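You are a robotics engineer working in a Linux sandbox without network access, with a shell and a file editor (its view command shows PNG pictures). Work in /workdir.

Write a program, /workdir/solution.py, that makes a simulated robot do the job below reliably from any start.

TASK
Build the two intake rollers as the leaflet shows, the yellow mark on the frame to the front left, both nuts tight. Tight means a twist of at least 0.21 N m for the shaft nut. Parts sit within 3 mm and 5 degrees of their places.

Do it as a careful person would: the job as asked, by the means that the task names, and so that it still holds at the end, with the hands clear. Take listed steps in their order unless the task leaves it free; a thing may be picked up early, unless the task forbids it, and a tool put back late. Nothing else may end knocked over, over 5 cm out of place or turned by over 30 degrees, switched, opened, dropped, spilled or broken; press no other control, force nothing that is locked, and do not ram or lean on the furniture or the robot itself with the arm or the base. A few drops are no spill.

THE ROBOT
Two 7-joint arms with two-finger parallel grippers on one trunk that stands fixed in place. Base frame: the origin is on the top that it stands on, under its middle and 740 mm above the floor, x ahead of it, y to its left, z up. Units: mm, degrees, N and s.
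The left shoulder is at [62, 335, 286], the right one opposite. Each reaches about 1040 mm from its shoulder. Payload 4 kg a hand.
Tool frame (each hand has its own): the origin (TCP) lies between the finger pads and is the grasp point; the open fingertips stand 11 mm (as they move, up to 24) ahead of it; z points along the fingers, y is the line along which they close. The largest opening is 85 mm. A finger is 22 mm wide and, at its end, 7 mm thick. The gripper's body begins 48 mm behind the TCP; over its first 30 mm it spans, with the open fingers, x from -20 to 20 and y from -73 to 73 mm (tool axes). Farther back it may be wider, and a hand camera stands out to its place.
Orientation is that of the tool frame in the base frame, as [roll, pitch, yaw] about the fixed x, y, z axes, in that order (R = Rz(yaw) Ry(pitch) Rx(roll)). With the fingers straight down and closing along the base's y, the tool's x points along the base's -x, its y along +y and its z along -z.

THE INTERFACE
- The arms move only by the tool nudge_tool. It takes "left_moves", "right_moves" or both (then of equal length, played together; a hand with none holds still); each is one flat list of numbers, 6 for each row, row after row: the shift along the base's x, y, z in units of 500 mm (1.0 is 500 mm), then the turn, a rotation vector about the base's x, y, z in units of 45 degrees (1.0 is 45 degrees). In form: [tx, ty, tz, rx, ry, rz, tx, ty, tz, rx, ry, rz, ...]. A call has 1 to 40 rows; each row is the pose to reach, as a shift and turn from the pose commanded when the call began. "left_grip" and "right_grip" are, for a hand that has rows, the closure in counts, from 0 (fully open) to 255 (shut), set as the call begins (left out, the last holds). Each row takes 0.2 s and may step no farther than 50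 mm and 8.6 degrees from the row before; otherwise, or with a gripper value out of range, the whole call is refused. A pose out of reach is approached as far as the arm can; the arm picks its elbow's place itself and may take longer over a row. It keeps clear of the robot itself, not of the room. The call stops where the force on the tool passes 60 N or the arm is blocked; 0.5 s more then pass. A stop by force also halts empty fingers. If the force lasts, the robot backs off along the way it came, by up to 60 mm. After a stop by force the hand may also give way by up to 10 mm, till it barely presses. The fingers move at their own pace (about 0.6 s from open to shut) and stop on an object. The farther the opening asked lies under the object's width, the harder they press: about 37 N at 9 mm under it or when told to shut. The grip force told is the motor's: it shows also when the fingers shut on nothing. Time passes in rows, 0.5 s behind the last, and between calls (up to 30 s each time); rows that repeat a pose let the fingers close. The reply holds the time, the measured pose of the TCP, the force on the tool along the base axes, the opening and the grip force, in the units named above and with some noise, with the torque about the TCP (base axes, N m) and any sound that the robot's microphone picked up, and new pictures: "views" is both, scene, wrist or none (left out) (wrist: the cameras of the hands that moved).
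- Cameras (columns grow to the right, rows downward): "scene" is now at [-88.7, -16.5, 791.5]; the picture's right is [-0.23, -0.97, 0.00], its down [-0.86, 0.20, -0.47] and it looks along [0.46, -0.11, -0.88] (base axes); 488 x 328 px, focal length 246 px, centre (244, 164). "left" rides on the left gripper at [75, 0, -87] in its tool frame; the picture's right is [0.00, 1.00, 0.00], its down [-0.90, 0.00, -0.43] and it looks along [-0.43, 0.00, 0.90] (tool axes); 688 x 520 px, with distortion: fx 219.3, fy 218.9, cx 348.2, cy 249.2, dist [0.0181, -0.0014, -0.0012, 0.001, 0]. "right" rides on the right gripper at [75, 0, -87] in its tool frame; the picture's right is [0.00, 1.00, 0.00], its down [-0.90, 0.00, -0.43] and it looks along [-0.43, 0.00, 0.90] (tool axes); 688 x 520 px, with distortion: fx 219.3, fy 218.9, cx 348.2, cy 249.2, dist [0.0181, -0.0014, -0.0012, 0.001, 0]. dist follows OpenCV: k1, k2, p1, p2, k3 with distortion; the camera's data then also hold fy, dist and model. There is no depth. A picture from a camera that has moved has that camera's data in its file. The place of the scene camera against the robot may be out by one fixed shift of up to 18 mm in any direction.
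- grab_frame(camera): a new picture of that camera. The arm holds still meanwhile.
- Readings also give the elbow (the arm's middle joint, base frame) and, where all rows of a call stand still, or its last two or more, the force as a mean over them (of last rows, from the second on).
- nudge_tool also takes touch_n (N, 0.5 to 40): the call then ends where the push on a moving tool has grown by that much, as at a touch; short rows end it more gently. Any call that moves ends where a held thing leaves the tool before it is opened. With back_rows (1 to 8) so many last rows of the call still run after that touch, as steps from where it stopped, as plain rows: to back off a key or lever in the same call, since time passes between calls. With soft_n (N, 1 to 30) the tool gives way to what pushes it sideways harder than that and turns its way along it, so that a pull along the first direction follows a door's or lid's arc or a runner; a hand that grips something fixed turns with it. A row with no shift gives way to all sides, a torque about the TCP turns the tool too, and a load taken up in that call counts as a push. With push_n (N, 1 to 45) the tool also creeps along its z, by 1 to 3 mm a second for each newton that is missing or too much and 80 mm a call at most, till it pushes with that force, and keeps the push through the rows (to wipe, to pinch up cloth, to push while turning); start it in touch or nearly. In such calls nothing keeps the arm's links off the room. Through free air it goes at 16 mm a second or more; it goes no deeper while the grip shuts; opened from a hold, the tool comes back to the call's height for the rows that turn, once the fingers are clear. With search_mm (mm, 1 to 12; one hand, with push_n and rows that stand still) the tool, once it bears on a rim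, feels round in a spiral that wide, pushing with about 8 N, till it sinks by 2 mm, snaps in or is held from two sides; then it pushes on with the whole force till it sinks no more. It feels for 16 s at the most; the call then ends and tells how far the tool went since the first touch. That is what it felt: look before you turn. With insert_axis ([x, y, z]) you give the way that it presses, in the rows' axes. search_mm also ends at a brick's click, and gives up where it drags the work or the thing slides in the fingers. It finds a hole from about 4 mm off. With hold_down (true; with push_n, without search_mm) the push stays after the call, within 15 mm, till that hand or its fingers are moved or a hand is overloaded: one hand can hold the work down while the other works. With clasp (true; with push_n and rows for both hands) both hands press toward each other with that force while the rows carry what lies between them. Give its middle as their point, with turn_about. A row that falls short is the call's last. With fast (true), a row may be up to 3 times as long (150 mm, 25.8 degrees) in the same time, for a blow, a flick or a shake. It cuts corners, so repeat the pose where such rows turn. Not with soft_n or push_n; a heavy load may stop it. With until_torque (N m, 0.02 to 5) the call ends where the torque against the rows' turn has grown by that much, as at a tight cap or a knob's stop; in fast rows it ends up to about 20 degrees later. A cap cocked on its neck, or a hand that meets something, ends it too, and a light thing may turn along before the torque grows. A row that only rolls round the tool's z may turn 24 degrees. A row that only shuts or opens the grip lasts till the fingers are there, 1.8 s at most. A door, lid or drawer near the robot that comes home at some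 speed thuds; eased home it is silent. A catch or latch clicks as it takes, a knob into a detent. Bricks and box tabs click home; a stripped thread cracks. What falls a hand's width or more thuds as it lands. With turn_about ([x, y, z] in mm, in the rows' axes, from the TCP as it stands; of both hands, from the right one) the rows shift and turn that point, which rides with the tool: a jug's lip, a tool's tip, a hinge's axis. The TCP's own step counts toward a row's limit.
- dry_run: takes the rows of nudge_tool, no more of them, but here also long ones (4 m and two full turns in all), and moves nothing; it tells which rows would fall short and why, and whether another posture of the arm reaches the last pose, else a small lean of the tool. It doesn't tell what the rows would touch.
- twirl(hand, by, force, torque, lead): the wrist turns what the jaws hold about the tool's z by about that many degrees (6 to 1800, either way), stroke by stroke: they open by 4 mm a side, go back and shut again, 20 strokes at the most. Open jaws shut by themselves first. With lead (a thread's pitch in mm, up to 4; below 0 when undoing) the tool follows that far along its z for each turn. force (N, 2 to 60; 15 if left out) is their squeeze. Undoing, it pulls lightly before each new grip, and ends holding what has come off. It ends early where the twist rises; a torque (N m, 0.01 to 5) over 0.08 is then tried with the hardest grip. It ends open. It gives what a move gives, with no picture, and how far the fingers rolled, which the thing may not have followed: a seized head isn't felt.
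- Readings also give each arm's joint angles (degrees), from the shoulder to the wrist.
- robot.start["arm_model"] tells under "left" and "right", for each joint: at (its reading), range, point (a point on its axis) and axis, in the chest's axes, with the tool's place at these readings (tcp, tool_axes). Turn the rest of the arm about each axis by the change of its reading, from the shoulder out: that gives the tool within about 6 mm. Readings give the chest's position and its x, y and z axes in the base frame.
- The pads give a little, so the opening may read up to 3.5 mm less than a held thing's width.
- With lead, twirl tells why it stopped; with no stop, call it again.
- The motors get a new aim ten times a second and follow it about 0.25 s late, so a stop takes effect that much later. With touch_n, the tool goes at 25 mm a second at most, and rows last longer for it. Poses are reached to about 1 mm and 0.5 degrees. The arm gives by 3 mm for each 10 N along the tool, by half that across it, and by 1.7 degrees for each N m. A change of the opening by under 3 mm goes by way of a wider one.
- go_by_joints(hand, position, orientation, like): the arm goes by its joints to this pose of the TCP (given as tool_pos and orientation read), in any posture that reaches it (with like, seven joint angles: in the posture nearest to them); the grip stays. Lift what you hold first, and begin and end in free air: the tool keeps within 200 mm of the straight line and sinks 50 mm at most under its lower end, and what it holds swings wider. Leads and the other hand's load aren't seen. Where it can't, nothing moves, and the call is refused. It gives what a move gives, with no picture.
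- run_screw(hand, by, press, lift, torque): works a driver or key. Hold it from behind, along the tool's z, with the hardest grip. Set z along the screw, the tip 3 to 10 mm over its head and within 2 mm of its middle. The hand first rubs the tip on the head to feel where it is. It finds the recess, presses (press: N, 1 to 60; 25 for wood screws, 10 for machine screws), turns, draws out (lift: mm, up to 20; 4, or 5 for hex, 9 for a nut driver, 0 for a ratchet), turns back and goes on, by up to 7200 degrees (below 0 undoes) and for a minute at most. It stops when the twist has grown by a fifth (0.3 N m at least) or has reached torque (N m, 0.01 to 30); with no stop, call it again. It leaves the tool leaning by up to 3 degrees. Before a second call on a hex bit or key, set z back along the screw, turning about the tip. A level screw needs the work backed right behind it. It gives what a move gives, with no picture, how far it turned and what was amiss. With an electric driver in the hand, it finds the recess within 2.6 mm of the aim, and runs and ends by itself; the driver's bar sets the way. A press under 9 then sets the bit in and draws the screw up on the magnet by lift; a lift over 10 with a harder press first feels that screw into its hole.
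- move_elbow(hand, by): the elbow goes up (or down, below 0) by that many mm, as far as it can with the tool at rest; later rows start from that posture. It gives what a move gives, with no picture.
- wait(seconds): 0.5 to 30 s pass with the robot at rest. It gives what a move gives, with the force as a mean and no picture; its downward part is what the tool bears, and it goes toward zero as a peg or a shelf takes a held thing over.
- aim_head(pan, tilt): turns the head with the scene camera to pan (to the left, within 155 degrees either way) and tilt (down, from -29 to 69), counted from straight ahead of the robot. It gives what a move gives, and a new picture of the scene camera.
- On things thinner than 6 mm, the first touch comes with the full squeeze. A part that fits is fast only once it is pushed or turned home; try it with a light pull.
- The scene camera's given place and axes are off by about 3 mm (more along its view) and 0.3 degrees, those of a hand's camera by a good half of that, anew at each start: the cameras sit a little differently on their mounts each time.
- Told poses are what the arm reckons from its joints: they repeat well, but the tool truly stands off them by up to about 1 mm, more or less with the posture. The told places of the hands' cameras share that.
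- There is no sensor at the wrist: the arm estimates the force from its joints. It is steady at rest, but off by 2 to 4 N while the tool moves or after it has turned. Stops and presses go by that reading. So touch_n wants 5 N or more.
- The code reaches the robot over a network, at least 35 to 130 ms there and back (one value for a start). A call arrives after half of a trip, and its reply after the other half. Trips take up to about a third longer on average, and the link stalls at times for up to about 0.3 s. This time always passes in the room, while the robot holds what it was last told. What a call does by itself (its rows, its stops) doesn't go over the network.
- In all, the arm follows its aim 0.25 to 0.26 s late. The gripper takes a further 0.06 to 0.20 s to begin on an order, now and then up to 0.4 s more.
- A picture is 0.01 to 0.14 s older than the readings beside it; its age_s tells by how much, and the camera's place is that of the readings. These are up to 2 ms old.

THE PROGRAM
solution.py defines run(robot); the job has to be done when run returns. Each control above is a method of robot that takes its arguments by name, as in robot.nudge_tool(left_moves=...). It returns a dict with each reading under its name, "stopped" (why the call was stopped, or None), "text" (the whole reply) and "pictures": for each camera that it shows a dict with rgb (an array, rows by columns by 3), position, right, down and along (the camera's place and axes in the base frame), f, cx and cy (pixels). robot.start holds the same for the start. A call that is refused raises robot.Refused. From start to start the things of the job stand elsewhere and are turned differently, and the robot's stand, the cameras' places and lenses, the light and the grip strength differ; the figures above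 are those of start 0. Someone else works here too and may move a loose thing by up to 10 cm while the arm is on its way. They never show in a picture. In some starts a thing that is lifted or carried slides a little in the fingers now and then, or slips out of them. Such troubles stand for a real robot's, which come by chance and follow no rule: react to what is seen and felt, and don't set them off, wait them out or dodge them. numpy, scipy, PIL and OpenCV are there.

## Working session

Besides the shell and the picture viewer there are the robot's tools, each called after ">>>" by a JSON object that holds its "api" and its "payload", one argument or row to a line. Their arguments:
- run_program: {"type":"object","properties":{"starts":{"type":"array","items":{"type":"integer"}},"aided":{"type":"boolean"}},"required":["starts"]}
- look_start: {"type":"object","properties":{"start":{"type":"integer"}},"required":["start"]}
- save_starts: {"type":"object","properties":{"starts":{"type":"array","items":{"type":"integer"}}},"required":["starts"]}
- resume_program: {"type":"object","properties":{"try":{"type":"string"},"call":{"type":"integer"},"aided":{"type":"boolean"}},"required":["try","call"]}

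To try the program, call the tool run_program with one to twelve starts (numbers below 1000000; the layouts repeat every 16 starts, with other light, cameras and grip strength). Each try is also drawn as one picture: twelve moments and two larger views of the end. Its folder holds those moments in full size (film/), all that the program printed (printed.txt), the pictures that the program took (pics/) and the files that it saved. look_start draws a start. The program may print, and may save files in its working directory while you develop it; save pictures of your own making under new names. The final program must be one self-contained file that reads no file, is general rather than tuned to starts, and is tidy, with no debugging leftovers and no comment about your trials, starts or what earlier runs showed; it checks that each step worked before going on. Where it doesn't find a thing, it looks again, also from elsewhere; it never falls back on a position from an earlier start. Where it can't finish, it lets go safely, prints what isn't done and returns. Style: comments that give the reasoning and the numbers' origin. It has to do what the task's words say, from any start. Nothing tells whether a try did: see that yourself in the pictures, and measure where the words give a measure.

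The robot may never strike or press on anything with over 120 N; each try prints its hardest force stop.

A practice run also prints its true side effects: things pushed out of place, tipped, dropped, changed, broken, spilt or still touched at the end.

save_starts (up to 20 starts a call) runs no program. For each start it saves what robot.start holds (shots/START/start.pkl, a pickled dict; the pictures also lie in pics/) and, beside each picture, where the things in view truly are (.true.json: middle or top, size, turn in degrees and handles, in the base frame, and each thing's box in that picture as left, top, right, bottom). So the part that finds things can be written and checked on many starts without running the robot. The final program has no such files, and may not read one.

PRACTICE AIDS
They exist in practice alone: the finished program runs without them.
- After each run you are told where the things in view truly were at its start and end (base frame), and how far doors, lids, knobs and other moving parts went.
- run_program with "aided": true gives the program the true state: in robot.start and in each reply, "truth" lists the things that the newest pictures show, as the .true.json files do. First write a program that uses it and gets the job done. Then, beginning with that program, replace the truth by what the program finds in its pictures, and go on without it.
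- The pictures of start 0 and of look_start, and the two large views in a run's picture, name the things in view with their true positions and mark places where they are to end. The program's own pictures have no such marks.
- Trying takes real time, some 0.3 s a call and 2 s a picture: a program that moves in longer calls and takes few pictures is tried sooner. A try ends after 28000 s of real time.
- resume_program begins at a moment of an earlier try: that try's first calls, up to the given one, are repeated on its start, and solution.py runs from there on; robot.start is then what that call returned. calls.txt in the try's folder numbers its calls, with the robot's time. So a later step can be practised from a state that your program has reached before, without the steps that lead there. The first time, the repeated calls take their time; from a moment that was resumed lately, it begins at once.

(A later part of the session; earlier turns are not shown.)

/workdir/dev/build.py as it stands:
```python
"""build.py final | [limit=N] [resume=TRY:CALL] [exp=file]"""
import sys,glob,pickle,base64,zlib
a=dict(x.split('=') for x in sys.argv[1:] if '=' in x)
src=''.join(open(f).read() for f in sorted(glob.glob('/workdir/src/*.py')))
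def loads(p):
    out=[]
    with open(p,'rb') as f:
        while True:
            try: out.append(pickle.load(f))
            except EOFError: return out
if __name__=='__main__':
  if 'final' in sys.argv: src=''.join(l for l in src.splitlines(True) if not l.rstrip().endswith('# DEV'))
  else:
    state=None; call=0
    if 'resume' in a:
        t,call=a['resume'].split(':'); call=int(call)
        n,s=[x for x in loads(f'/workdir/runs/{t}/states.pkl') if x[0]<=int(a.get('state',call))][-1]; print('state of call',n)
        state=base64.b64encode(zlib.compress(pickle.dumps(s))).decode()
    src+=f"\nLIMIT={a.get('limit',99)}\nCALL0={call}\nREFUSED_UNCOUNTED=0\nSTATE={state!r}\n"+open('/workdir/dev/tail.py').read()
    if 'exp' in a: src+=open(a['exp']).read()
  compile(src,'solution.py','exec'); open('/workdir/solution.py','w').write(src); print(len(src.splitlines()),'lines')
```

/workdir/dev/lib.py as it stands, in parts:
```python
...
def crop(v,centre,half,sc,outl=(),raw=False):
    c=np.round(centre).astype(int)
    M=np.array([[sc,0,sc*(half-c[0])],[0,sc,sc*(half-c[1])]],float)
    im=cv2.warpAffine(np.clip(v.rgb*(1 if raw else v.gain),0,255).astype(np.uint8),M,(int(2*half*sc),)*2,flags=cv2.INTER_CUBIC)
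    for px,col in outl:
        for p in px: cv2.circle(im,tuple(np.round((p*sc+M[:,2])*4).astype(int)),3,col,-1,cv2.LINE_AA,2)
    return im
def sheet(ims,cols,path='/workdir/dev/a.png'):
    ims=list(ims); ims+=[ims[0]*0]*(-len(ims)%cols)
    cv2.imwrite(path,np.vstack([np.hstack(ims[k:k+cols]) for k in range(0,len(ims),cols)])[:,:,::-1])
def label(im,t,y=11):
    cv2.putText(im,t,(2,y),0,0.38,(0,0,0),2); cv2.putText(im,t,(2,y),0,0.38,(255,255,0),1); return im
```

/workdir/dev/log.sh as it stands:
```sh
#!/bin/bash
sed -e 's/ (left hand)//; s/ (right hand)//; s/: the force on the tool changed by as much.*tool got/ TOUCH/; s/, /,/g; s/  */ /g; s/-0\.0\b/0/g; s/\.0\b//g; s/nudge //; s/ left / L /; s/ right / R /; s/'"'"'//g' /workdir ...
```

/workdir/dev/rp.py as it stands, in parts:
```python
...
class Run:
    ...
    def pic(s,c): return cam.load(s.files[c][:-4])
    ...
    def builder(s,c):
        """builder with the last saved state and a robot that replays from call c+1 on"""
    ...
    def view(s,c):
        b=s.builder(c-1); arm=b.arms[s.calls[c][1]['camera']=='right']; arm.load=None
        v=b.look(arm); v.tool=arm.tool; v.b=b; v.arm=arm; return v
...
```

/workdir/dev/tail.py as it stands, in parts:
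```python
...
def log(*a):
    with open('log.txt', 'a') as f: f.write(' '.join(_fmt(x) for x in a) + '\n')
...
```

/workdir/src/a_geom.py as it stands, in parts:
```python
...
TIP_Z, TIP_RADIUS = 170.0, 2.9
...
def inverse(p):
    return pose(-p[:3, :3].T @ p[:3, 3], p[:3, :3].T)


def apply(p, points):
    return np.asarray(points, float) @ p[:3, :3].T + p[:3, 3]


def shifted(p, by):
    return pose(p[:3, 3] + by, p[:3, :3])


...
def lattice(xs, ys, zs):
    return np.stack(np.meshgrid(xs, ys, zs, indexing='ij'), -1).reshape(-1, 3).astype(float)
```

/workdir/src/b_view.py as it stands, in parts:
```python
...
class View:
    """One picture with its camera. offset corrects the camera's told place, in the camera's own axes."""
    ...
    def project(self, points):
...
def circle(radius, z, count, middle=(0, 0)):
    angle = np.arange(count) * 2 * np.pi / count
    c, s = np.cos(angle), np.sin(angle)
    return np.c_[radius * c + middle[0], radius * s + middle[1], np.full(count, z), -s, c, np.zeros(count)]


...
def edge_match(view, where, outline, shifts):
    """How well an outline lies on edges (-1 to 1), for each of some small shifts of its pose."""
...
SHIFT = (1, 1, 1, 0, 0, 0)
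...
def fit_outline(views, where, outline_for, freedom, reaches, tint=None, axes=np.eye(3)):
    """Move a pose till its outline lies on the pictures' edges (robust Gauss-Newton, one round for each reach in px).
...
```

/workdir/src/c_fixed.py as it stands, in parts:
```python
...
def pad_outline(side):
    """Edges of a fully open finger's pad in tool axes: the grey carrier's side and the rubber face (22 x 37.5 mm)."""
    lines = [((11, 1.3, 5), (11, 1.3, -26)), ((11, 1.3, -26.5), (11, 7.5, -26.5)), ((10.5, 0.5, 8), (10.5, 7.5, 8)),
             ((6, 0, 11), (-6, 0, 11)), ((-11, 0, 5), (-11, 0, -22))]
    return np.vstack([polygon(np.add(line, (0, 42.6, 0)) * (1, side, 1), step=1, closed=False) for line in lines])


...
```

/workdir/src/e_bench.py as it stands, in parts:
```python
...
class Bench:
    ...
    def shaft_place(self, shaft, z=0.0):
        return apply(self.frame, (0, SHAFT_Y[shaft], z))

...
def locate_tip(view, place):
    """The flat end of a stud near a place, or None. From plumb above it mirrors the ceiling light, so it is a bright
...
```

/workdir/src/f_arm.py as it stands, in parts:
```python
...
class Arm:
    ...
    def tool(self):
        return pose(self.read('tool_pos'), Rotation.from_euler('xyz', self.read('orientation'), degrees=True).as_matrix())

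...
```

```bash
cd /workdir/dev; cat > tips.py <<'E'
"""tips.py TRY,TRY kinds: all tip sightings (view, expected, kind)"""
from rp import *
import re
def sightings(name,kinds=('plate','nut')):
    R=Run(name); c=None; kind=None; out=[]
    for l in open(R.dir+'/log.txt'):
        m=re.match(r'#(\d+) pic',l)
        if m: c=int(m[1])
        if l.startswith('held'): kind=l.split()[1]
        if l.startswith('tip') and kind in kinds: out.append((R,c,kind,l.strip()))
    return out
if __name__=='__main__':
    ims=[]
    for n in sys.argv[1].split(','):
        for R,c,kind,l in sightings(n,sys.argv[2].split(','))[:int(sys.argv[3])]:
            v=R.view(c); e=v.b.bench.shaft_place(int(np.argmin([np.linalg.norm((v.b.bench.shaft_place(s)-v.position)[:2]) for s in (0,1)])),TIP_Z)
            t=locate_tip(v,e)
            im=crop(v,v.project(e),22,4,[] if t is None else [(v.project(t+circle(TIP_RADIUS,0,8)[:,:3]),(255,0,0))],raw=True)
            ims.append(label(label(im,f'{n[9:]} #{c} {kind}'),l,24))
    sheet(ims,7)
E
python3 tips.py 020_start16,020_start17,020_start18,020_start19 plate,nut 8
```

```text
(no output)
```

View /workdir/dev/a.png

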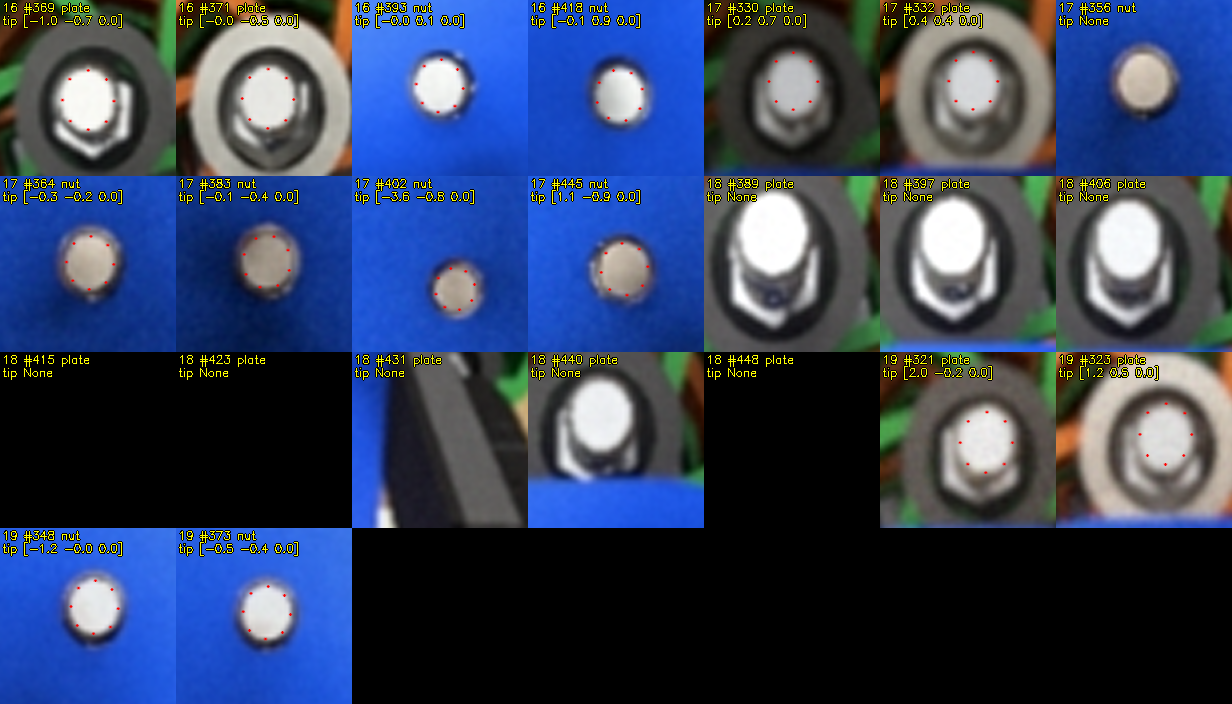

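```bash
cd /workdir; bash dev/log.sh 020_start18 | awk '/^#376 /{p=1} /^#394 /{p=0} p' | cut -c1-200; cd dev; python3 rp.py 2 0.9 - 020_start18:385,389 020_start16:365,369; python3 - <<'E'
from rp import *
for n,c in (('020_start18',389),('020_start16',369)):
    R=Run(n); v=R.view(c); print(v.position,v.focal,v.centre,v.dist,v.arm.offset,v.b.bench.shaft_place(0,TIP_Z))
E
```

```text
#376 t660 go_by R -> [496.5 -267 227.7] F [-0.5 -0.1 1.1] op 32.30 [-0.3 -1.1 -0.4 0.9 0.6 -0.1 -0.2]
#377 t661 R 5 [-80.4 -0.6 -126.5 -0.2 0 0.1] {right_grip: 101} -> [415 -267 101.7] F [-0.3 -0.4 1.6] op 51.20
#378 pic right
#379 t662 R 4 [81.1 0 -0.5 0.3 -0.1 0] -> [496.5 -267.5 100.6] F [-0.4 -0.5 1.8] op 51.20
#380 pic right
board [-3.3 2.1] 0.77
found ((plate [493.6 -265.2 26] 0.00 30.12 0.61))
travel R [493.6 -265.2 41.2] cost 11.50 [0] () [33 25 35 94 -15 66 6] [32 44 35 107 -38 41 26]
#381 t664 R 2 [-2.9 2.3 -19.4 -0.1 -0.2 -0.8] {right_grip: 101} -> [493.5 -265.1 81.9] F [-0.5 -0.4 0.7] op 51.20
#382 t666 R 10 [0.1 -0.1 -40.7 -0.2 0.4 0.2] {touch_n: 8} -> [494 -264.9 40.9] F [0.1 0.6 -0.3] op 51.20
#383 t668 R 2 [0 0 0 0 0 0] {right_grip: 170} -> [494.1 -264.8 41.2] F [0.3 0.4 -0.1] op 38.10
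#384 t670 R 9 [-0.5 -0.4 186.8 0.4 0.1 0.2] -> [493.6 -265.4 228] F [0 0 -1.1] op 38.10
#385 pic right
held plate [0.8 0.4 11.8] moved [1.4 -0.4 3.4] [0 0.2 0.2] 0.65
travel R [496.7 87.1 165.5] cost 0.00 [0] (1) [44 44 0 55 0 81 46] [44 46 0 62 0 71 46]
#386 t673 go_by R -> [496.7 87.5 228.3] F [0.6 0.7 -0.5] op 38.10 [-0.6 0 -0.9 -0.1 0.5 0.1 -0.3]
#387 t675 R 4 [0 -0.4 -36.5 -0.1 -0.1 0] -> [497 87.5 193.9] F [1.1 1.8 1.1] op 38.10
#388 t677 R 7 [0.3 -140 0 0 0 0] -> [496.6 -53.1 191.1] F [0.8 0.2 -1.8] op 38.10
#389 pic right
held plate [0.8 0.9 16.2] moved [0.5 0 -4.3] [-0.3 0 -0.1] 0.69
tip None
#390 t678 R 3 [0 0 36.9 0 0 0] -> [496.8 -52.9 228.9] F [0.9 -0.1 -2.5] op 38.10
#391 t679 R 4 [-0.6 -90 0 0 0 0] -> [496.2 -142.9 228.8] F [-0.6 0.7 -1.4] op 38.10
#392 pic right
held plate [0.9 0.8 16.3] moved [-0.1 0.1 -0.2] [0 0 0] 0.70
frame 0.12
== TROUBLE plate the frame is not in sight
#393 pic right
held plate [0.7 0.8 16.6] moved [0 -0.2 -0.3] [0 0 0] 0.70
travel R [496.4 87.1 170.3] cost 0.00 [0] (2) [43 44 0 56 0 80 46] [43 46 0 62 0 71 46]
[495.55  16.82 274.51] [219.3 218.9] [347.7 248.7] [ 0.02 -0.   -0.    0.    0.  ] [-1.53  2.63  6.09] [497.26  32.97 170.  ]
[406.83 -86.68 283.52] [219.3 218.9] [347.7 248.7] [ 0.02 -0.   -0.    0.    0.  ] [ 2.77 -0.39 -0.65] [410.57 -78.05 170.  ]
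```

View /workdir/dev/a.png

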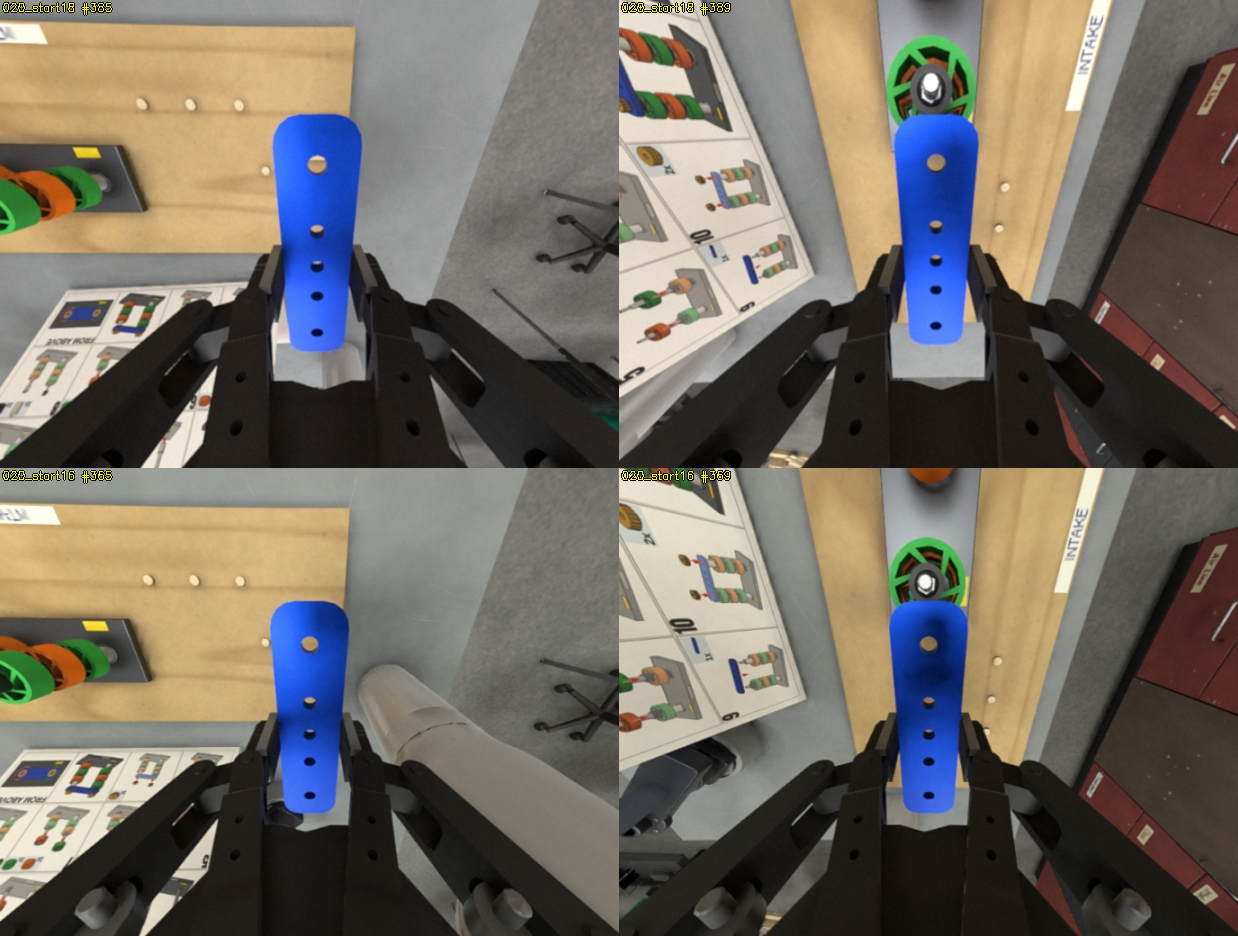

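```bash
cd /workdir/dev; python3 rp.py 4 3 298,250,398,350 020_start17:352,356,359,383,398,445 020_start16:389,414 020_start19:348,373; cat ../src/d_shape.py; grep -n "TIP_RADIUS" ../src/c_fixed.py
```

```text
# ---------------------------------------------------------------------------------------------------------------------
# What the parts look like
# ---------------------------------------------------------------------------------------------------------------------

def polar(radii, angles):
    return np.asarray(radii, float).reshape(-1, 1) * np.c_[np.cos(np.radians(angles)), np.sin(np.radians(angles))]


class Shape:
    """A part as a prism along z about its middle: a rim and holes, each an outline."""

    CELL, SPAN = 0.2, 80.0      # of the raster that tells where there is material

    def __init__(self, height, rim, holes):
        self.height, self.rim, self.section = height, rim, np.vstack([rim, *holes])
        solid = np.zeros((int(2 * self.SPAN / self.CELL),) * 2, np.uint8)
        for outline, value in [(rim, 1)] + [(hole, 0) for hole in holes]:
            cv2.fillPoly(solid, [self.cells(outline)], value)
        self.solid = cv2.erode(solid, np.ones((3, 3))) > 0

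    def cells(self, points):
        return np.round((np.clip(points[..., :2], -79, 79) + self.SPAN) / self.CELL).astype(np.int32)

    def outline(self, view, where):
        """The edges of both faces that the part itself doesn't hide, and the two lines where its side turns away."""
        eye = apply(inverse(where), view.position)
        lift = np.array([0, 0, np.copysign(self.height / 2, eye[2]), 0, 0, 0])
        rows = np.vstack([self.section + lift, self.section - lift])
        probes = rows[:, None, :3] + unit(eye - rows[:, None, :3]) * np.arange(1, 36, 1.5)[:, None]
        cells = self.cells(probes)
        hidden = (self.solid[cells[..., 1], cells[..., 0]] & (np.abs(probes[..., 2]) < self.height / 2)).any(1)
        near, far = ~hidden.reshape(2, -1)
        # A wall seen edge-on gives one edge in the picture, that against the background.
        pixels = view.project(apply(where, rows[:, :3])).reshape(2, -1, 2)
        merged = near & far & (np.linalg.norm(pixels[0] - pixels[1], axis=1) < 1.5)
        on_rim = np.arange(len(near)) < len(self.rim)
        sight = eye[:2] - self.rim[:, :2]
        faces = sight[:, 0] * self.rim[:, 4] > sight[:, 1] * self.rim[:, 3]
        turning = (self.rim + np.roll(self.rim, 1, 0))[faces != np.roll(faces, 1), :2] / 2
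        count = int(self.height / 2 * np.linalg.norm(eye[:2]) / np.linalg.norm(eye))
        sides = [(x, y, self.height * ((i + 0.5) / count - 0.5), 0, 0, 1) for x, y in turning for i in range(count)]
        rows = np.vstack([rows[np.r_[near & ~(merged & ~on_rim), far & ~(merged & on_rim)]], *sides])
        return rows[view.sees(apply(where, rows[:, :3]))]

    def corners(self, where):
        """Points on the rims of both faces."""
        rim = self.rim[::2, :3]
        return apply(where, np.vstack([rim + UP * self.height / 2, rim - UP * self.height / 2]))


def wheel_shape():
    """x points to a corner of the bore. The six windows between the slanted spokes have five corners each."""
    window = np.array([(11.7, -49.2), (21.4, -28.4), (21.4, -4.2), (21.35, 17.8), (12.0, -7.5)])
    holes = [polygon(polar(window[:, 0], window[:, 1] + angle), step=2.2) for angle in range(0, 360, 60)]
    bore = polygon(polar(7.45, np.arange(0, 360, 60)), step=1.5)
    return Shape(HEIGHT['green'], circle(RADIUS['green'], 0, 60), holes + [bore])


def plate_shape():
    corner = 12.0
    middles = np.array([(1, 1), (-1, 1), (-1, -1), (1, -1)]) * np.subtract(PLATE_HALF, corner)
    rim = np.vstack([middle + polar(corner, 90 * i + np.array([0, 30, 60, 90])) for i, middle in enumerate(middles)])
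    return Shape(HEIGHT['plate'], polygon(rim, step=3), [circle(BORE['plate'], 0, 16, (0, y)) for y in PLATE_HOLES])


SHAPES = {kind: Shape(HEIGHT[kind], circle(RADIUS[kind], 0, 36), [circle(BORE[kind], 0, 24)])
          for kind in ('short', 'long', 'nut')}
SHAPES.update(green=wheel_shape(), orange=wheel_shape(), plate=plate_shape())


def likeness(kind, rgb, ground):
    """How much a colour looks like a part of that kind (0 to 1). Black and white count against the ground's colour,
    since glare and shade change the grey table by more than they differ from it."""
    red, yellow = tints(rgb)
    if kind == 'green':
        return ramp(red, -0.15, -0.35) * ramp(yellow, 0.15, 0.35)
    if kind == 'orange':
        return ramp(red, 0.30, 0.42) * ramp(red - 0.5 * yellow, -0.06, 0.06)
    if kind == 'plate':
        return ramp(yellow, -0.15, -0.4)
    if kind == 'nut':
        return ramp(yellow, 0.62, 0.85) * ramp(red, 0.08, 0.18) * ramp(red - 0.5 * yellow, 0.0, -0.1)
    if kind == 'short':
        return ramp(rgb.max(-1) / ground.max(-1), 0.8, 0.55) * ramp(np.abs(red - 0.15), 0.4, 0.25)
    return ramp(rgb[..., 2] / ground[..., 2], 1.12, 1.4) * ramp(np.hypot(red - 0.06, yellow - 0.12), 0.3, 0.18)
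```

View /workdir/dev/a.png

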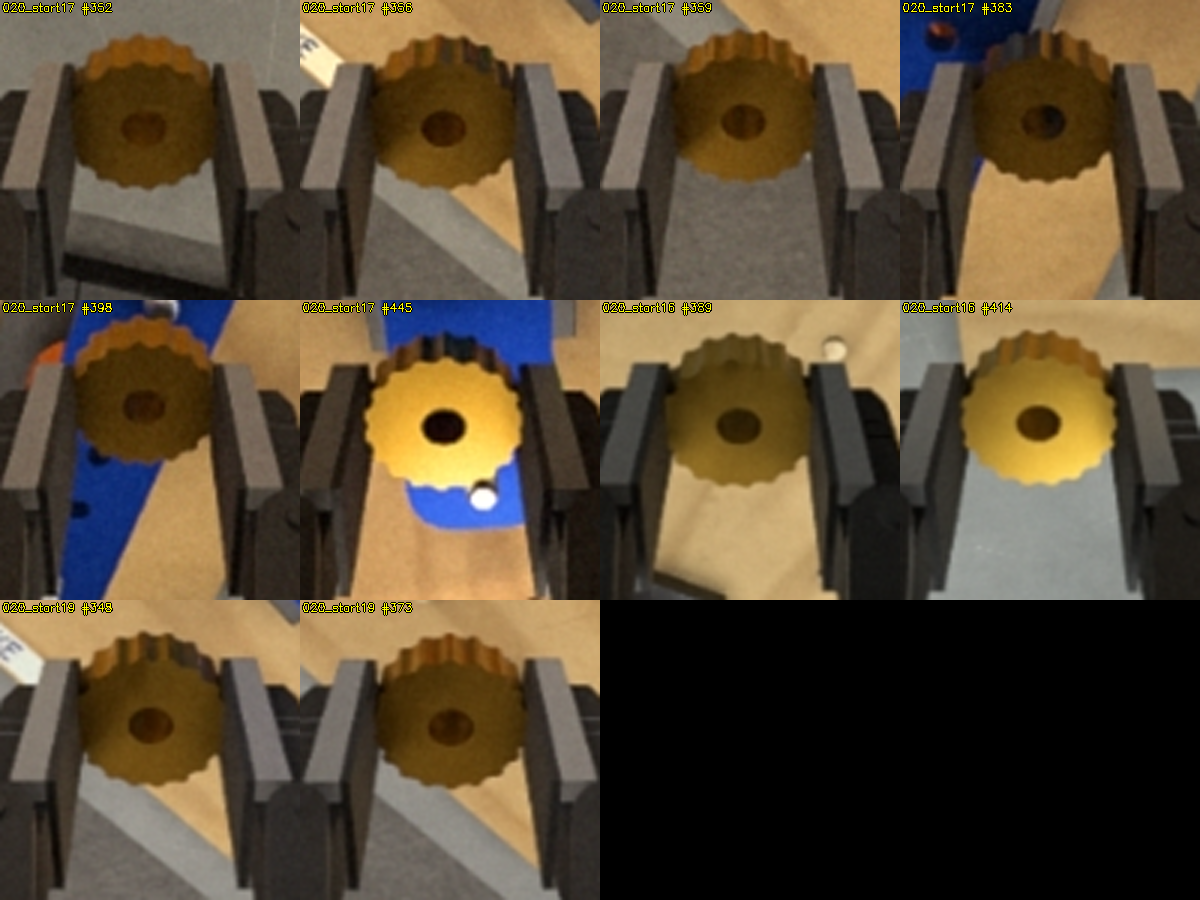

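```bash
cd /workdir/dev; sed -n 1,200p ../src/c_fixed.py; python3 - <<'E'
from rp import *
import re
for d in sorted(glob.glob('/workdir/runs/01[5-7]*')+glob.glob('/workdir/runs/020*')):
    R=Run(os.path.basename(d)); 
    if not R.states: continue
    dz={'left':[],'right':[]}; prev=''
    for l in open(d+'/log.txt'):
        m=re.match(r'#(\d+) pic (\w+)',l)
        if m: h=m[2]
        if l.startswith('found'): first=True
        m=re.match(r'held (\w+) \[.*?\] moved \[(.*?)\]',l)
        if m and first:
            first=False
            if m[1] in('green','orange','plate'): dz[h].append(float(m[2].split()[2]))
    p=R.pic(min(R.files))
    print(R.name,p['f'],p['cx'],*[(a[0].round(1),np.round(dz[h],1)) for a,h in zip(R.states[0][1]['arms'],dz)])
E
```

```text
# ---------------------------------------------------------------------------------------------------------------------
# Finding the board, the frame and the leaflet
# ---------------------------------------------------------------------------------------------------------------------

WOOD_EDGE = np.array([0.8, 0.0, -0.5])      # the mix of R, G, B that falls from the board's top to all around it


def best_rectangle(values, xs, ys, half, rim, yaws):
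    """Pose of the rectangle whose inside stands out most from its rim in a map of values."""
    cell = xs[1] - xs[0]
    span = np.arange(-int((np.hypot(*half) + rim) / cell), int((np.hypot(*half) + rim) / cell) + 1) * cell
    offsets = lattice(span, span, [0])
    best = (-np.inf, None)
    for yaw in yaws:
        outside = (np.abs(offsets @ rot_z(yaw))[:, :2] - half).max(1).reshape(len(span), -1)
        inner, outer = outside < 0, (outside >= 0) & (outside < rim)
        kernel = inner / inner.sum() - outer / outer.sum()
        score = cv2.filter2D(values.reshape(len(xs), -1), -1, kernel, borderType=cv2.BORDER_CONSTANT)
        i, j = np.unravel_index(score.argmax(), score.shape)
        if score[i, j] > best[0]:
            best = (score[i, j], pose((xs[i], ys[j], 0), rot_z(yaw)))
    return best[1]


def facing(views, where, patch, measure):
    """Of a pose and its half turn, the one under which the patch shows more of a colour measure."""
    choices = [where, where @ pose(rotation=rot_z(180))]
    return max(choices, key=lambda p: mean_over(views, apply(p, patch), measure).mean())


def yellowness(rgb):
    return tints(rgb)[1]


def find_board(views):
    """The board is the big rectangle of wood colour on the grey table; its white label marks its front."""
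    xs, ys = np.arange(-100, 1100, 8.0), np.arange(-850, 850, 8.0)
    wood = mean_over(views, lattice(xs, ys, [BOARD_TOP]), lambda rgb: np.clip(yellowness(rgb), -0.1, 0.5))
    where = best_rectangle(wood, xs, ys, BOARD_HALF, 40, np.arange(-90, 90, 3))
    where, share = fit_outline(views, where, unhidden(rectangle(BOARD_HALF, BOARD_TOP, 12)), FLAT, (9, 5, 3, 2), WOOD_EDGE)
    if share < 0.2:
        raise Trouble('the kit board is not in sight')
    label = lattice([LABEL[0] - 3, LABEL[0] + 3], np.linspace(-50, 50, 21), [BOARD_TOP])
    return facing(views, where, label, lambda rgb: rgb[..., 2])


def balance(view, board, otherwise):
    """Take colour cast and exposure out of a picture by the board's wood, or as in this camera's last picture."""
    points = apply(board, lattice(np.linspace(-140, 120, 14), np.linspace(-390, 390, 40), [BOARD_TOP]))
    view.gain = np.ones(3, np.float32)
    colours = view.colours(points[view.sees(points)])
    red, yellow = tints(colours * otherwise)
    colours = colours[(np.abs(red - 0.2) < 0.13) & (np.abs(yellow - 0.42) < 0.24)]
    view.gain = (WOOD / np.median(colours, 0) if len(colours) > 25 else otherwise).astype(np.float32)
    return view.gain


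def frame_outline(view, where):
    """The silhouette of the frame's foot: the lower edge of the walls that face the camera, the upper of the others."""
    rows = rectangle(FRAME_HALF, FRAME_TOP, 3)
    sight = apply(inverse(where), view.position) - rows[:, :3]
    rows[sight[:, 0] * rows[:, 4] > sight[:, 1] * rows[:, 3], 2] = BOARD_TOP
    return unhidden(rows)(view, where)


def find_frame(views, board, before=None):
    """The frame's foot is the grey rectangle on the wood. The yellow mark tells which shaft is which; once wheels may
    hide it, the frame's pose before does."""
    xs, ys = np.arange(-200, 200, 3.0), np.arange(-440, 440, 3.0)
    points = lattice(xs, ys, [FRAME_TOP])
    grey = mean_over(views, apply(board, points), lambda rgb: ramp(np.abs(yellowness(rgb) - 0.1), 0.3, 0.1))
    grey *= (np.abs(points[:, :2]) < BOARD_HALF).all(1)
    where = board @ best_rectangle(grey, xs, ys, FRAME_HALF, 20, np.arange(-90, 90, 3))
    where, share = fit_outline(views, where, frame_outline, FLAT, (5, 3, 2, 2), -WOOD_EDGE)
    log('frame', share)  # DEV
    if share < 0.15:
        raise Trouble('the frame is not in sight')
    if before is not None:
        return pose(where[:3, 3], rot_z(yaw_of(before) + wrap(yaw_of(where) - yaw_of(before), 180)))
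    mark = lattice(MARK[0] + np.array([-3, 0, 3]), MARK[1] + np.linspace(-10, 10, 5), [FRAME_TOP])
    return facing(views, where, mark, yellowness)


SHEET = np.array([(SHEET_FOOT, -SHEET_HALF, 5.5), (SHEET_FOOT, SHEET_HALF, 5.5),
                  (SHEET_HEAD, SHEET_HALF, SHEET_TOP), (SHEET_HEAD, -SHEET_HALF, SHEET_TOP)])


def find_leaflet(views, board):
    """The leaflet stands behind the board. Its print makes it the one busy surface there, so search for the pose
    whose sheet covers the most detail, then settle it on its edges."""
    across, upward = [a.reshape(-1, 1) for a in np.meshgrid(np.linspace(0.04, 0.96, 9), np.linspace(0.05, 0.85, 6))]
    face = SHEET[0] + across * (SHEET[1] - SHEET[0]) + upward * (SHEET[3] - SHEET[0])
    places = lattice(np.arange(-480, -200, 14), np.arange(-280, 281, 14), [0])
    yaws = np.arange(-40, 41, 5)
    points = apply(board, np.stack([places[:, None] + face @ rot_z(yaw).T for yaw in yaws]).reshape(-1, len(face), 3))
    edge = apply(board, rectangle(np.add(BOARD_HALF, 10), BOARD_TOP, 20)[:, :3])
    total, count = 0.0, 0.5
    for view in views:
        grey = cv2.GaussianBlur(np.log(view.rgb[..., 1] + 20), (0, 0), 1.0)
        detail = cv2.GaussianBlur(ramp(np.abs(grey - cv2.medianBlur(grey, 5)), 0.004, 0.02), (0, 0), 5.0)
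        busy = ramp(detail, 0.02, 0.15) - 0.5
        outline = view.project(edge[view.sees(edge)]).astype(np.int32)
        if len(outline) > 2:
            cv2.fillConvexPoly(busy, cv2.convexHull(outline), -0.5)
        seen = view.sees(points)
        total, count = total + seen * sample(busy, view.project(points)), count + seen
    score = (total / count).mean(1)
    fits = []
    for index in np.argsort(-score)[:12:2]:
        guess = board @ pose(places[index % len(places)], rot_z(yaws[index // len(places)]))
        fits.append(fit_outline(views, guess, unhidden(polygon(SHEET, step=10)), FLAT, (16, 12, 8, 5, 3, 2),
                                np.full(3, 1 / 3)))
    where, share = max(fits, key=lambda fit: fit[1])
    if share < 0.12:
        raise Trouble('the leaflet is not in sight')
    return where


def pad_outline(side):
    """Edges of a fully open finger's pad in tool axes: the grey carrier's side and the rubber face (22 x 37.5 mm)."""
    lines = [((11, 1.3, 5), (11, 1.3, -26)), ((11, 1.3, -26.5), (11, 7.5, -26.5)), ((10.5, 0.5, 8), (10.5, 7.5, 8)),
             ((6, 0, 11), (-6, 0, 11)), ((-11, 0, 5), (-11, 0, -22))]
    return np.vstack([polygon(np.add(line, (0, 42.6, 0)) * (1, side, 1), step=1, closed=False) for line in lines])


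def mount_offset(pictures, tool):
    """Where a hand camera truly sits against its told place, from its own open fingers. The pictures are averaged,
    which washes the background out; tool is the pose at the last of them."""
    view = View(dict(pictures[-1], rgb=np.mean([picture['rgb'] for picture in pictures], 0)))
    outline = np.vstack([pad_outline(-1), pad_outline(1)])
    shifts = lattice(*[np.arange(-7, 7.1, 0.7)] * 3)
    guess = shifted(tool, shifts[edge_match(view, tool, outline[::2], shifts).argmax()])
    seen, share = fit_outline([view], guess, lambda *_: outline, SHIFT, (2, 1.5, 1.5))
    return view.axes @ (tool[:3, 3] - seen[:3, 3]) if share > 0.4 else np.zeros(3)


015_start3 219.3 348.2 (array([-0.6,  0.8,  1.8]), array([], dtype=float64)) (array([-0.6,  0.8,  1. ]), array([-0.6]))
017_start20 219.3 348.2 (array([-1.2,  0.2,  2.6]), array([0.6])) (array([-0.1, -0.3,  1.9]), array([-0.7,  0. ,  0.9,  0.9,  0.1]))
017_start21 219.3 348.2 (array([-0.4,  1.9,  0.2]), array([-0.5, -0.5,  0.1, -0.2, -0.7])) (array([-1. , -0.1,  1.6]), array([-0.8]))
017_start23 219.3 348.2 (array([-0.4, -1.7, -2.1]), array([-0.7, -0.8, -0.8, -0.3,  0.3])) (array([-2. ,  2.8,  0.2]), array([-0.2]))
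017_start24 219.3 348.2 (array([-2. , -0.4, -1.9]), array([0.4])) (array([0. , 1.1, 2.7]), array([-1.7, -1.1, -2. ]))
017_start25 219.3 348.2 (array([-0.9,  0.4,  2.2]), array([-0.4, -0.8])) (array([0.4, 1.9, 5.7]), array([-0.5, -0.4]))
017_start26 219.3 348.2 (array([0.9, 0.5, 4.2]), array([-1.2, -1.3])) (array([-0.9, -0.5,  0.4]), array([-0.8,  0. , -0.7, -1.1, -1.2,  0.1,  1.1, -0.1, -1.3]))
017_start27 219.3 348.2 (array([-1. ,  0.5, -4.4]), array([-1.3])) (array([ 0.8,  0.7, -1.1]), array([ 0.3,  0.2, -0.3]))
020_start16 219.3 348.2 (array([ 2.8, -0.4, -0.6]), array([-1.4,  0.1, -1.2])) (array([0.8, 0.6, 1.4]), array([ 0. , -0.1,  0.1, -0.1]))
020_start17 219.3 348.2 (array([ 1.5, -0.6,  0.8]), array([-0.4, -0.5, -0.3, -0.4])) (array([ 0.1,  1.8, -0.4]), array([-0.2, -0.8, -0.6, -2.1]))
020_start18 219.3 348.2 (array([-0.2,  2. ,  2. ]), array([ 0.2, -0.7])) (array([-1.5,  2.6,  6.1]), array([3.2, 3. , 3.3, 3.3, 3.4]))
020_start19 219.3 348.2 (array([-0.2,  0.2,  0.5]), array([-1.5, -1. , -0.5, -1. ])) (array([-1.5,  0.2,  0.9]), array([-0.1, -1.3, -0.4]))
```

```bash
cd /workdir/dev; cat > t17.py <<'E'
from rp import *
ims=[]
for name,h in (('020_start18','right'),('020_start18','left'),('017_start25','right')):
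    R=Run(name); cs=[c for c in sorted(R.files)[:8] if R.calls[c][1]['camera']==h]
    pics=[R.pic(c) for c in cs]; tool=R.builder(cs[-1]).arms[h=='right'].tool
    view = View(dict(pics[-1], rgb=np.mean([p['rgb'] for p in pics], 0)))
    print('told', apply(inverse(tool),view.position), (view.axes@tool[:3,:3]).round(3).tolist())
    outline = np.vstack([pad_outline(-1), pad_outline(1)])
    for rng in (7,14):
        shifts = lattice(*[np.arange(-rng, rng+.1, 0.7)] * 3)
        sc=edge_match(view, tool, outline[::2], shifts)
        guess = shifted(tool, shifts[sc.argmax()])
        seen, share = fit_outline([view], guess, lambda *_: outline, SHIFT, (2, 1.5, 1.5))
        print(name,h,rng,view.axes @ (tool[:3, 3] - seen[:3, 3]),share,sc.max())
    for sd in (-1,1):
        ims.append(crop(view,view.project(apply(seen,(0,sd*45,-8))),50,4,[(view.project(apply(seen,outline[::2,:3])),(255,0,0))]))
sheet(ims[::2]+ims[1::2],3)
E
python3 t17.py
```

```text
told [ 75.2   -1.04 -86.87] [[0.002, 1.0, -0.001], [-0.903, 0.001, -0.43], [-0.43, 0.002, 0.903]]
020_start18 right 7 [-1.53  2.63  6.09] 0.7358407861105769 0.556293125352184
020_start18 right 14 [-1.52  0.7  10.18] 0.9029206160613967 0.7203904219934804
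told [ 75.56  -0.05 -87.  ] [[-0.0, 1.0, -0.001], [-0.903, -0.0, -0.43], [-0.43, 0.001, 0.903]]
020_start18 left 7 [-0.19  1.98  2.03] 0.94916291576355 0.6424478452034884
020_start18 left 14 [-0.19  1.98  2.03] 0.9491629157635503 0.6424478452034884
told [ 75.83  -0.34 -87.15] [[0.001, 1.0, 0.001], [-0.902, 0.001, -0.431], [-0.431, -0.001, 0.902]]
017_start25 right 7 [0.37 1.88 5.66] 0.9549287588635056 0.5582986038518596
017_start25 right 14 [0.37 1.88 5.66] 0.9549287588635056 0.5582986038518596
```

View /workdir/dev/a.png

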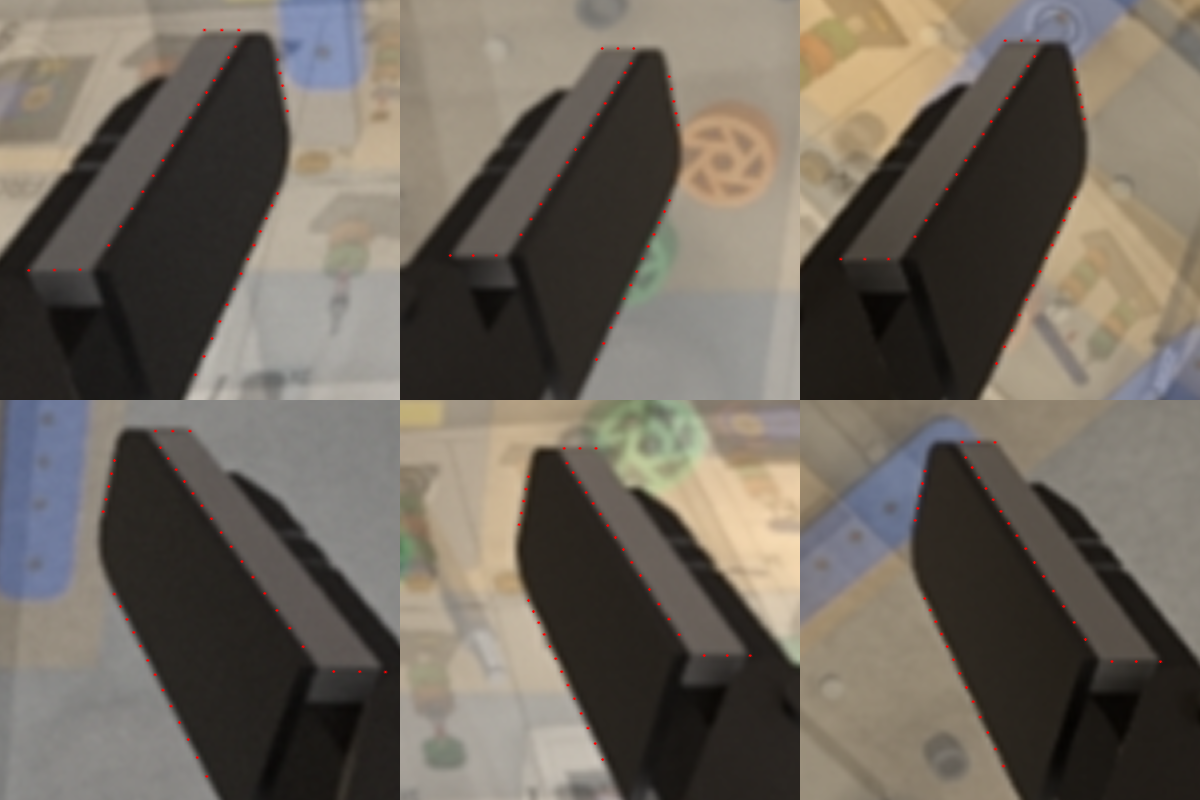

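```bash
cd /workdir/dev; cat > t17.py <<'E'
from rp import *
for d in sorted(glob.glob('/workdir/runs/017*')+glob.glob('/workdir/runs/020*')):
  name=os.path.basename(d); R=Run(name)
  for h in('left','right'):
    cs=[c for c in sorted(R.files)[:8] if R.calls[c][1]['camera']==h]
    pics=[R.pic(c) for c in cs]; tool=R.builder(cs[-1]).arms[h=='right'].tool
    view = View(dict(pics[-1], rgb=np.mean([p['rgb'] for p in pics], 0)))
    outline = np.vstack([pad_outline(-1), pad_outline(1)])
    shifts = lattice(np.arange(-7, 7.1, 0.7),np.arange(-7, 7.1, 0.7),np.arange(-16,16.1,1))@view.axes
    sc=edge_match(view, tool, outline[::2], shifts)
    seen0, share = fit_outline([view], shifted(tool, shifts[sc.argmax()]), lambda *_: outline, SHIFT, (2, 1.5, 1.5))
    f=view.focal.copy(); res=[]
    for s in (0.96,0.98,1,1.02,1.04,1.06,1.08):
        view.focal=f*s
        seen,sh=fit_outline([view], shifted(seen0,view.axes[2]*(s-1)*100), lambda *_: outline, SHIFT, (2, 1.5, 1.5)); res.append(sh)
    print(name,h,view.axes @ (tool[:3, 3] - seen0[:3, 3]),np.round(res,3)*100)
E
python3 t17.py
```

```text
017_start20 left [-1.18  0.22  2.63] [86.8 93.8 96.8 93.7 87.4 81.6 75.9]
017_start20 right [-0.1  -0.3   1.86] [84.4 90.6 93.7 92.1 86.1 81.5 76.7]
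017_start21 left [-0.43  1.92  0.17] [82.1 87.8 92.6 92.9 88.4 81.  73.1]
017_start21 right [-0.97 -0.08  1.58] [87.5 93.5 96.2 91.9 85.4 80.1 75.6]
017_start22 left [ 1.27 -0.4   0.72] [89.6 94.5 98.6 94.6 86.1 79.2 74.5]
017_start22 right [0.78 0.05 1.56] [80.8 90.4 95.3 93.8 87.9 83.8 79.4]
017_start23 left [-0.44 -1.7  -2.09] [86.5 91.6 96.4 95.2 89.1 82.2 77.3]
017_start23 right [-2.03  2.82  0.22] [88.8 94.7 95.9 89.5 83.2 77.3 71. ]
017_start24 left [-1.98 -0.38 -1.87] [88.1 93.6 96.  92.9 86.5 80.4 74.4]
017_start24 right [0.01 1.08 2.74] [77.6 83.3 89.7 92.3 88.7 81.  78. ]
017_start25 left [-0.86  0.35  2.23] [80.7 88.2 94.7 94.  87.8 84.1 78.2]
017_start25 right [0.37 1.88 5.66] [87.8 93.  95.5 92.1 84.6 76.7 71. ]
017_start26 left [0.93 0.49 4.2 ] [84.4 90.2 91.4 89.5 84.4 78.6 72.9]
017_start26 right [-0.89 -0.5   0.4 ] [78.6 84.7 89.4 88.3 85.4 81.5 77.1]
017_start27 left [-1.03  0.52 -4.41] [85.2 92.6 97.3 96.6 91.2 84.7 79.7]
017_start27 right [ 0.82  0.69 -1.06] [89.4 94.7 95.4 89.8 82.7 77.3 72.5]
020_start16 left [ 2.77 -0.39 -0.65] [86.9 93.6 97.2 94.1 87.6 82.7 77.3]
020_start16 right [0.79 0.64 1.39] [87.  94.5 96.8 91.7 86.5 80.2 74.6]
020_start17 left [ 1.47 -0.58  0.8 ] [87.1 94.1 96.6 92.7 90.2 84.4 78.7]
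020_start17 right [ 0.07  1.85 -0.38] [78.5 85.7 91.1 91.1 87.8 84.3 80. ]
020_start18 left [-0.18  1.98  2.03] [81.5 90.7 95.  93.4 88.7 84.  78.9]
020_start18 right [-1.52  0.71 10.16] [82.9 87.4 90.2 89.3 82.8 78.2 73.1]
020_start19 left [-0.2   0.18  0.55] [86.7 91.8 95.4 93.3 86.6 81.8 75.4]
020_start19 right [-1.46  0.24  0.95] [76.2 83.5 90.2 91.6 86.7 82.2 79.6]
```

```bash
cd /workdir; cat dev/ed.py; cat src/a_geom.py
```

```text
def sub(f,*pairs):
    f='/workdir/src/'+f; s=open(f).read()
    for a,b in zip(pairs[::2],pairs[1::2]):
        assert s.count(a)==1,(f,a,s.count(a)); s=s.replace(a,b)
    open(f,'w').write(s)
def span(f,a,b,new):
    """replace from the start of a up to (not including) b"""
    f='/workdir/src/'+f; s=open(f).read(); assert s.count(a)==1,(a,s.count(a)); i=s.index(a); j=s.index(b,i+1) if b else len(s)
    open(f,'w').write(s[:i]+new+s[j:])
"""Build the two intake rollers of the leaflet.

The hands survey the table and a small model of it is kept (board, frame, leaflet, loose parts). Each ring is then
taken with the tool leaning so that the hand camera looks straight down its bore, measured in the fingers, set on its
shaft and led down it. Rings that lie, lean or sit in a tight corner are first stood upright on the board. The side
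plate and the two nuts follow. Lengths are in mm, angles in degrees, everything in the base frame unless said.
"""
from functools import cached_property
from itertools import product

import cv2
import numpy as np
from scipy import ndimage
from scipy.spatial.transform import Rotation

# ---------------------------------------------------------------------------------------------------------------------
# The kit, as measured in close pictures. Board and frame axes: x to their front (label, yellow mark), y along them.
# ---------------------------------------------------------------------------------------------------------------------

# Leaflet steps 2 to 8, from the bottom: (shaft at the yellow mark, other shaft). Step 9 is the plate, 10 the nuts.
STEPS = [('long', 'short'), ('green', 'orange'), ('short', 'short'), ('orange', 'green'),
         ('short', 'short'), ('green', 'orange'), ('short', 'long')]
JOBS = [(kind, shaft) for kinds in STEPS for shaft, kind in enumerate(kinds)] + [('plate', 0), ('nut', 0), ('nut', 1)]
KIT = {'green': 3, 'orange': 3, 'plate': 1, 'nut': 2, 'short': 6, 'long': 2}
NAMES = {'green': 'green wheel', 'orange': 'orange wheel', 'plate': 'side plate', 'nut': 'shaft nut',
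         'short': 'short spacer', 'long': 'long spacer'}
SHAFT_NAMES = ('the shaft at the yellow mark', 'the other shaft')
WHEELS = ('green', 'orange')
RADIUS = {'green': 25.2, 'orange': 25.2, 'short': 10.6, 'long': 10.6, 'nut': 14.3}
HEIGHT = {'green': 19.05, 'orange': 19.05, 'short': 12.7, 'long': 25.4, 'nut': 14.0, 'plate': 8.0}
BORE = {'short': 7.45, 'long': 7.45, 'nut': 4.0, 'plate': 4.25}
PLATE_HALF = (19.0, 75.0)
PLATE_HOLES = (-55.0, -22.0, 0.0, 22.0, 55.0)

TABLE, TABLE_HALF = (-209.0, 0.0), (396.0, 595.0)
BOARD_HALF, BOARD_TOP = (150.0, 398.0), 12.0
PEGS = [(75, s * y) for s in (-1, 1) for y in (140, 200, 260)] + [(-5, -285), (-5, 285), (-90, 350), (-15, 350)]
PEG_RADIUS, PEG_TOP = 6.0, 21.0
RAILS, RAIL_HALF, RAIL_TOP = [(-53, -355), (13, -355)], (4.0, 24.0), 22.0
LABEL, LABEL_HALF = (138.0, 0.0), (8.0, 55.0)

FRAME_HALF, FRAME_TOP, SEAT_Z = (46.2, 93.0), 28.0, 29.0
MARK, MARK_HALF = (38.0, -55.0), (6.0, 15.0)
SHAFT_Y = (-55.0, 55.0)             # the corners of both hexagons point along the frame
LEDGE_Z, HEX_TOP = 147.0, 151.0      # foot and head of the hexagon's chamfer; a ring that is off catches at the foot
TIP_Z, TIP_RADIUS = 170.0, 2.9

# The leaflet's sheet leans back at 60 degrees; x is the way it faces, from the middle of its stand.
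SHEET_HALF, SHEET_FOOT, SHEET_HEAD, SHEET_TOP = 210.0, 99.0, -52.0, 266.0
STAND_HALF = (100.0, 210.0)

UP = np.array([0.0, 0.0, 1.0])


class Trouble(Exception):
    """A step did not work out; the caller may try it another way."""


# ---------------------------------------------------------------------------------------------------------------------
# Poses (4 x 4 matrices)
# ---------------------------------------------------------------------------------------------------------------------

def turn(vector):
    return Rotation.from_rotvec(np.asarray(vector, float), degrees=True).as_matrix()


def turn_vector(matrix):
    return Rotation.from_matrix(matrix).as_rotvec(degrees=True)


def rot_z(angle):
    c, s = np.cos(np.radians(angle)), np.sin(np.radians(angle))
    return np.array([[c, -s, 0], [s, c, 0], [0, 0, 1]])


def rot_y(angle):
    c, s = np.cos(np.radians(angle)), np.sin(np.radians(angle))
    return np.array([[c, 0, s], [0, 1, 0], [-s, 0, c]])


def pose(position=(0, 0, 0), rotation=None):
    out = np.eye(4)
    out[:3, 3] = position
    if rotation is not None:
        out[:3, :3] = rotation
    return out


def inverse(p):
    return pose(-p[:3, :3].T @ p[:3, 3], p[:3, :3].T)


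def apply(p, points):
    return np.asarray(points, float) @ p[:3, :3].T + p[:3, 3]


def shifted(p, by):
    return pose(p[:3, 3] + by, p[:3, :3])


def yaw_of(p):
    return np.degrees(np.arctan2(p[1, 0], p[0, 0]))


def angle_between(a, b):
    return np.degrees(np.arccos(np.clip(a @ b, -1, 1)))


def tilt_of(p):
    return angle_between(p[:3, 2], UP)


def wrap(angle, period=360.0):
    return (angle + period / 2) % period - period / 2


def unit(v):
    return v / (np.linalg.norm(v, axis=-1, keepdims=True) + 1e-12)


def ramp(value, zero, one):
    return np.clip((value - zero) / (one - zero), 0, 1)


def lattice(xs, ys, zs):
    return np.stack(np.meshgrid(xs, ys, zs, indexing='ij'), -1).reshape(-1, 3).astype(float)
```

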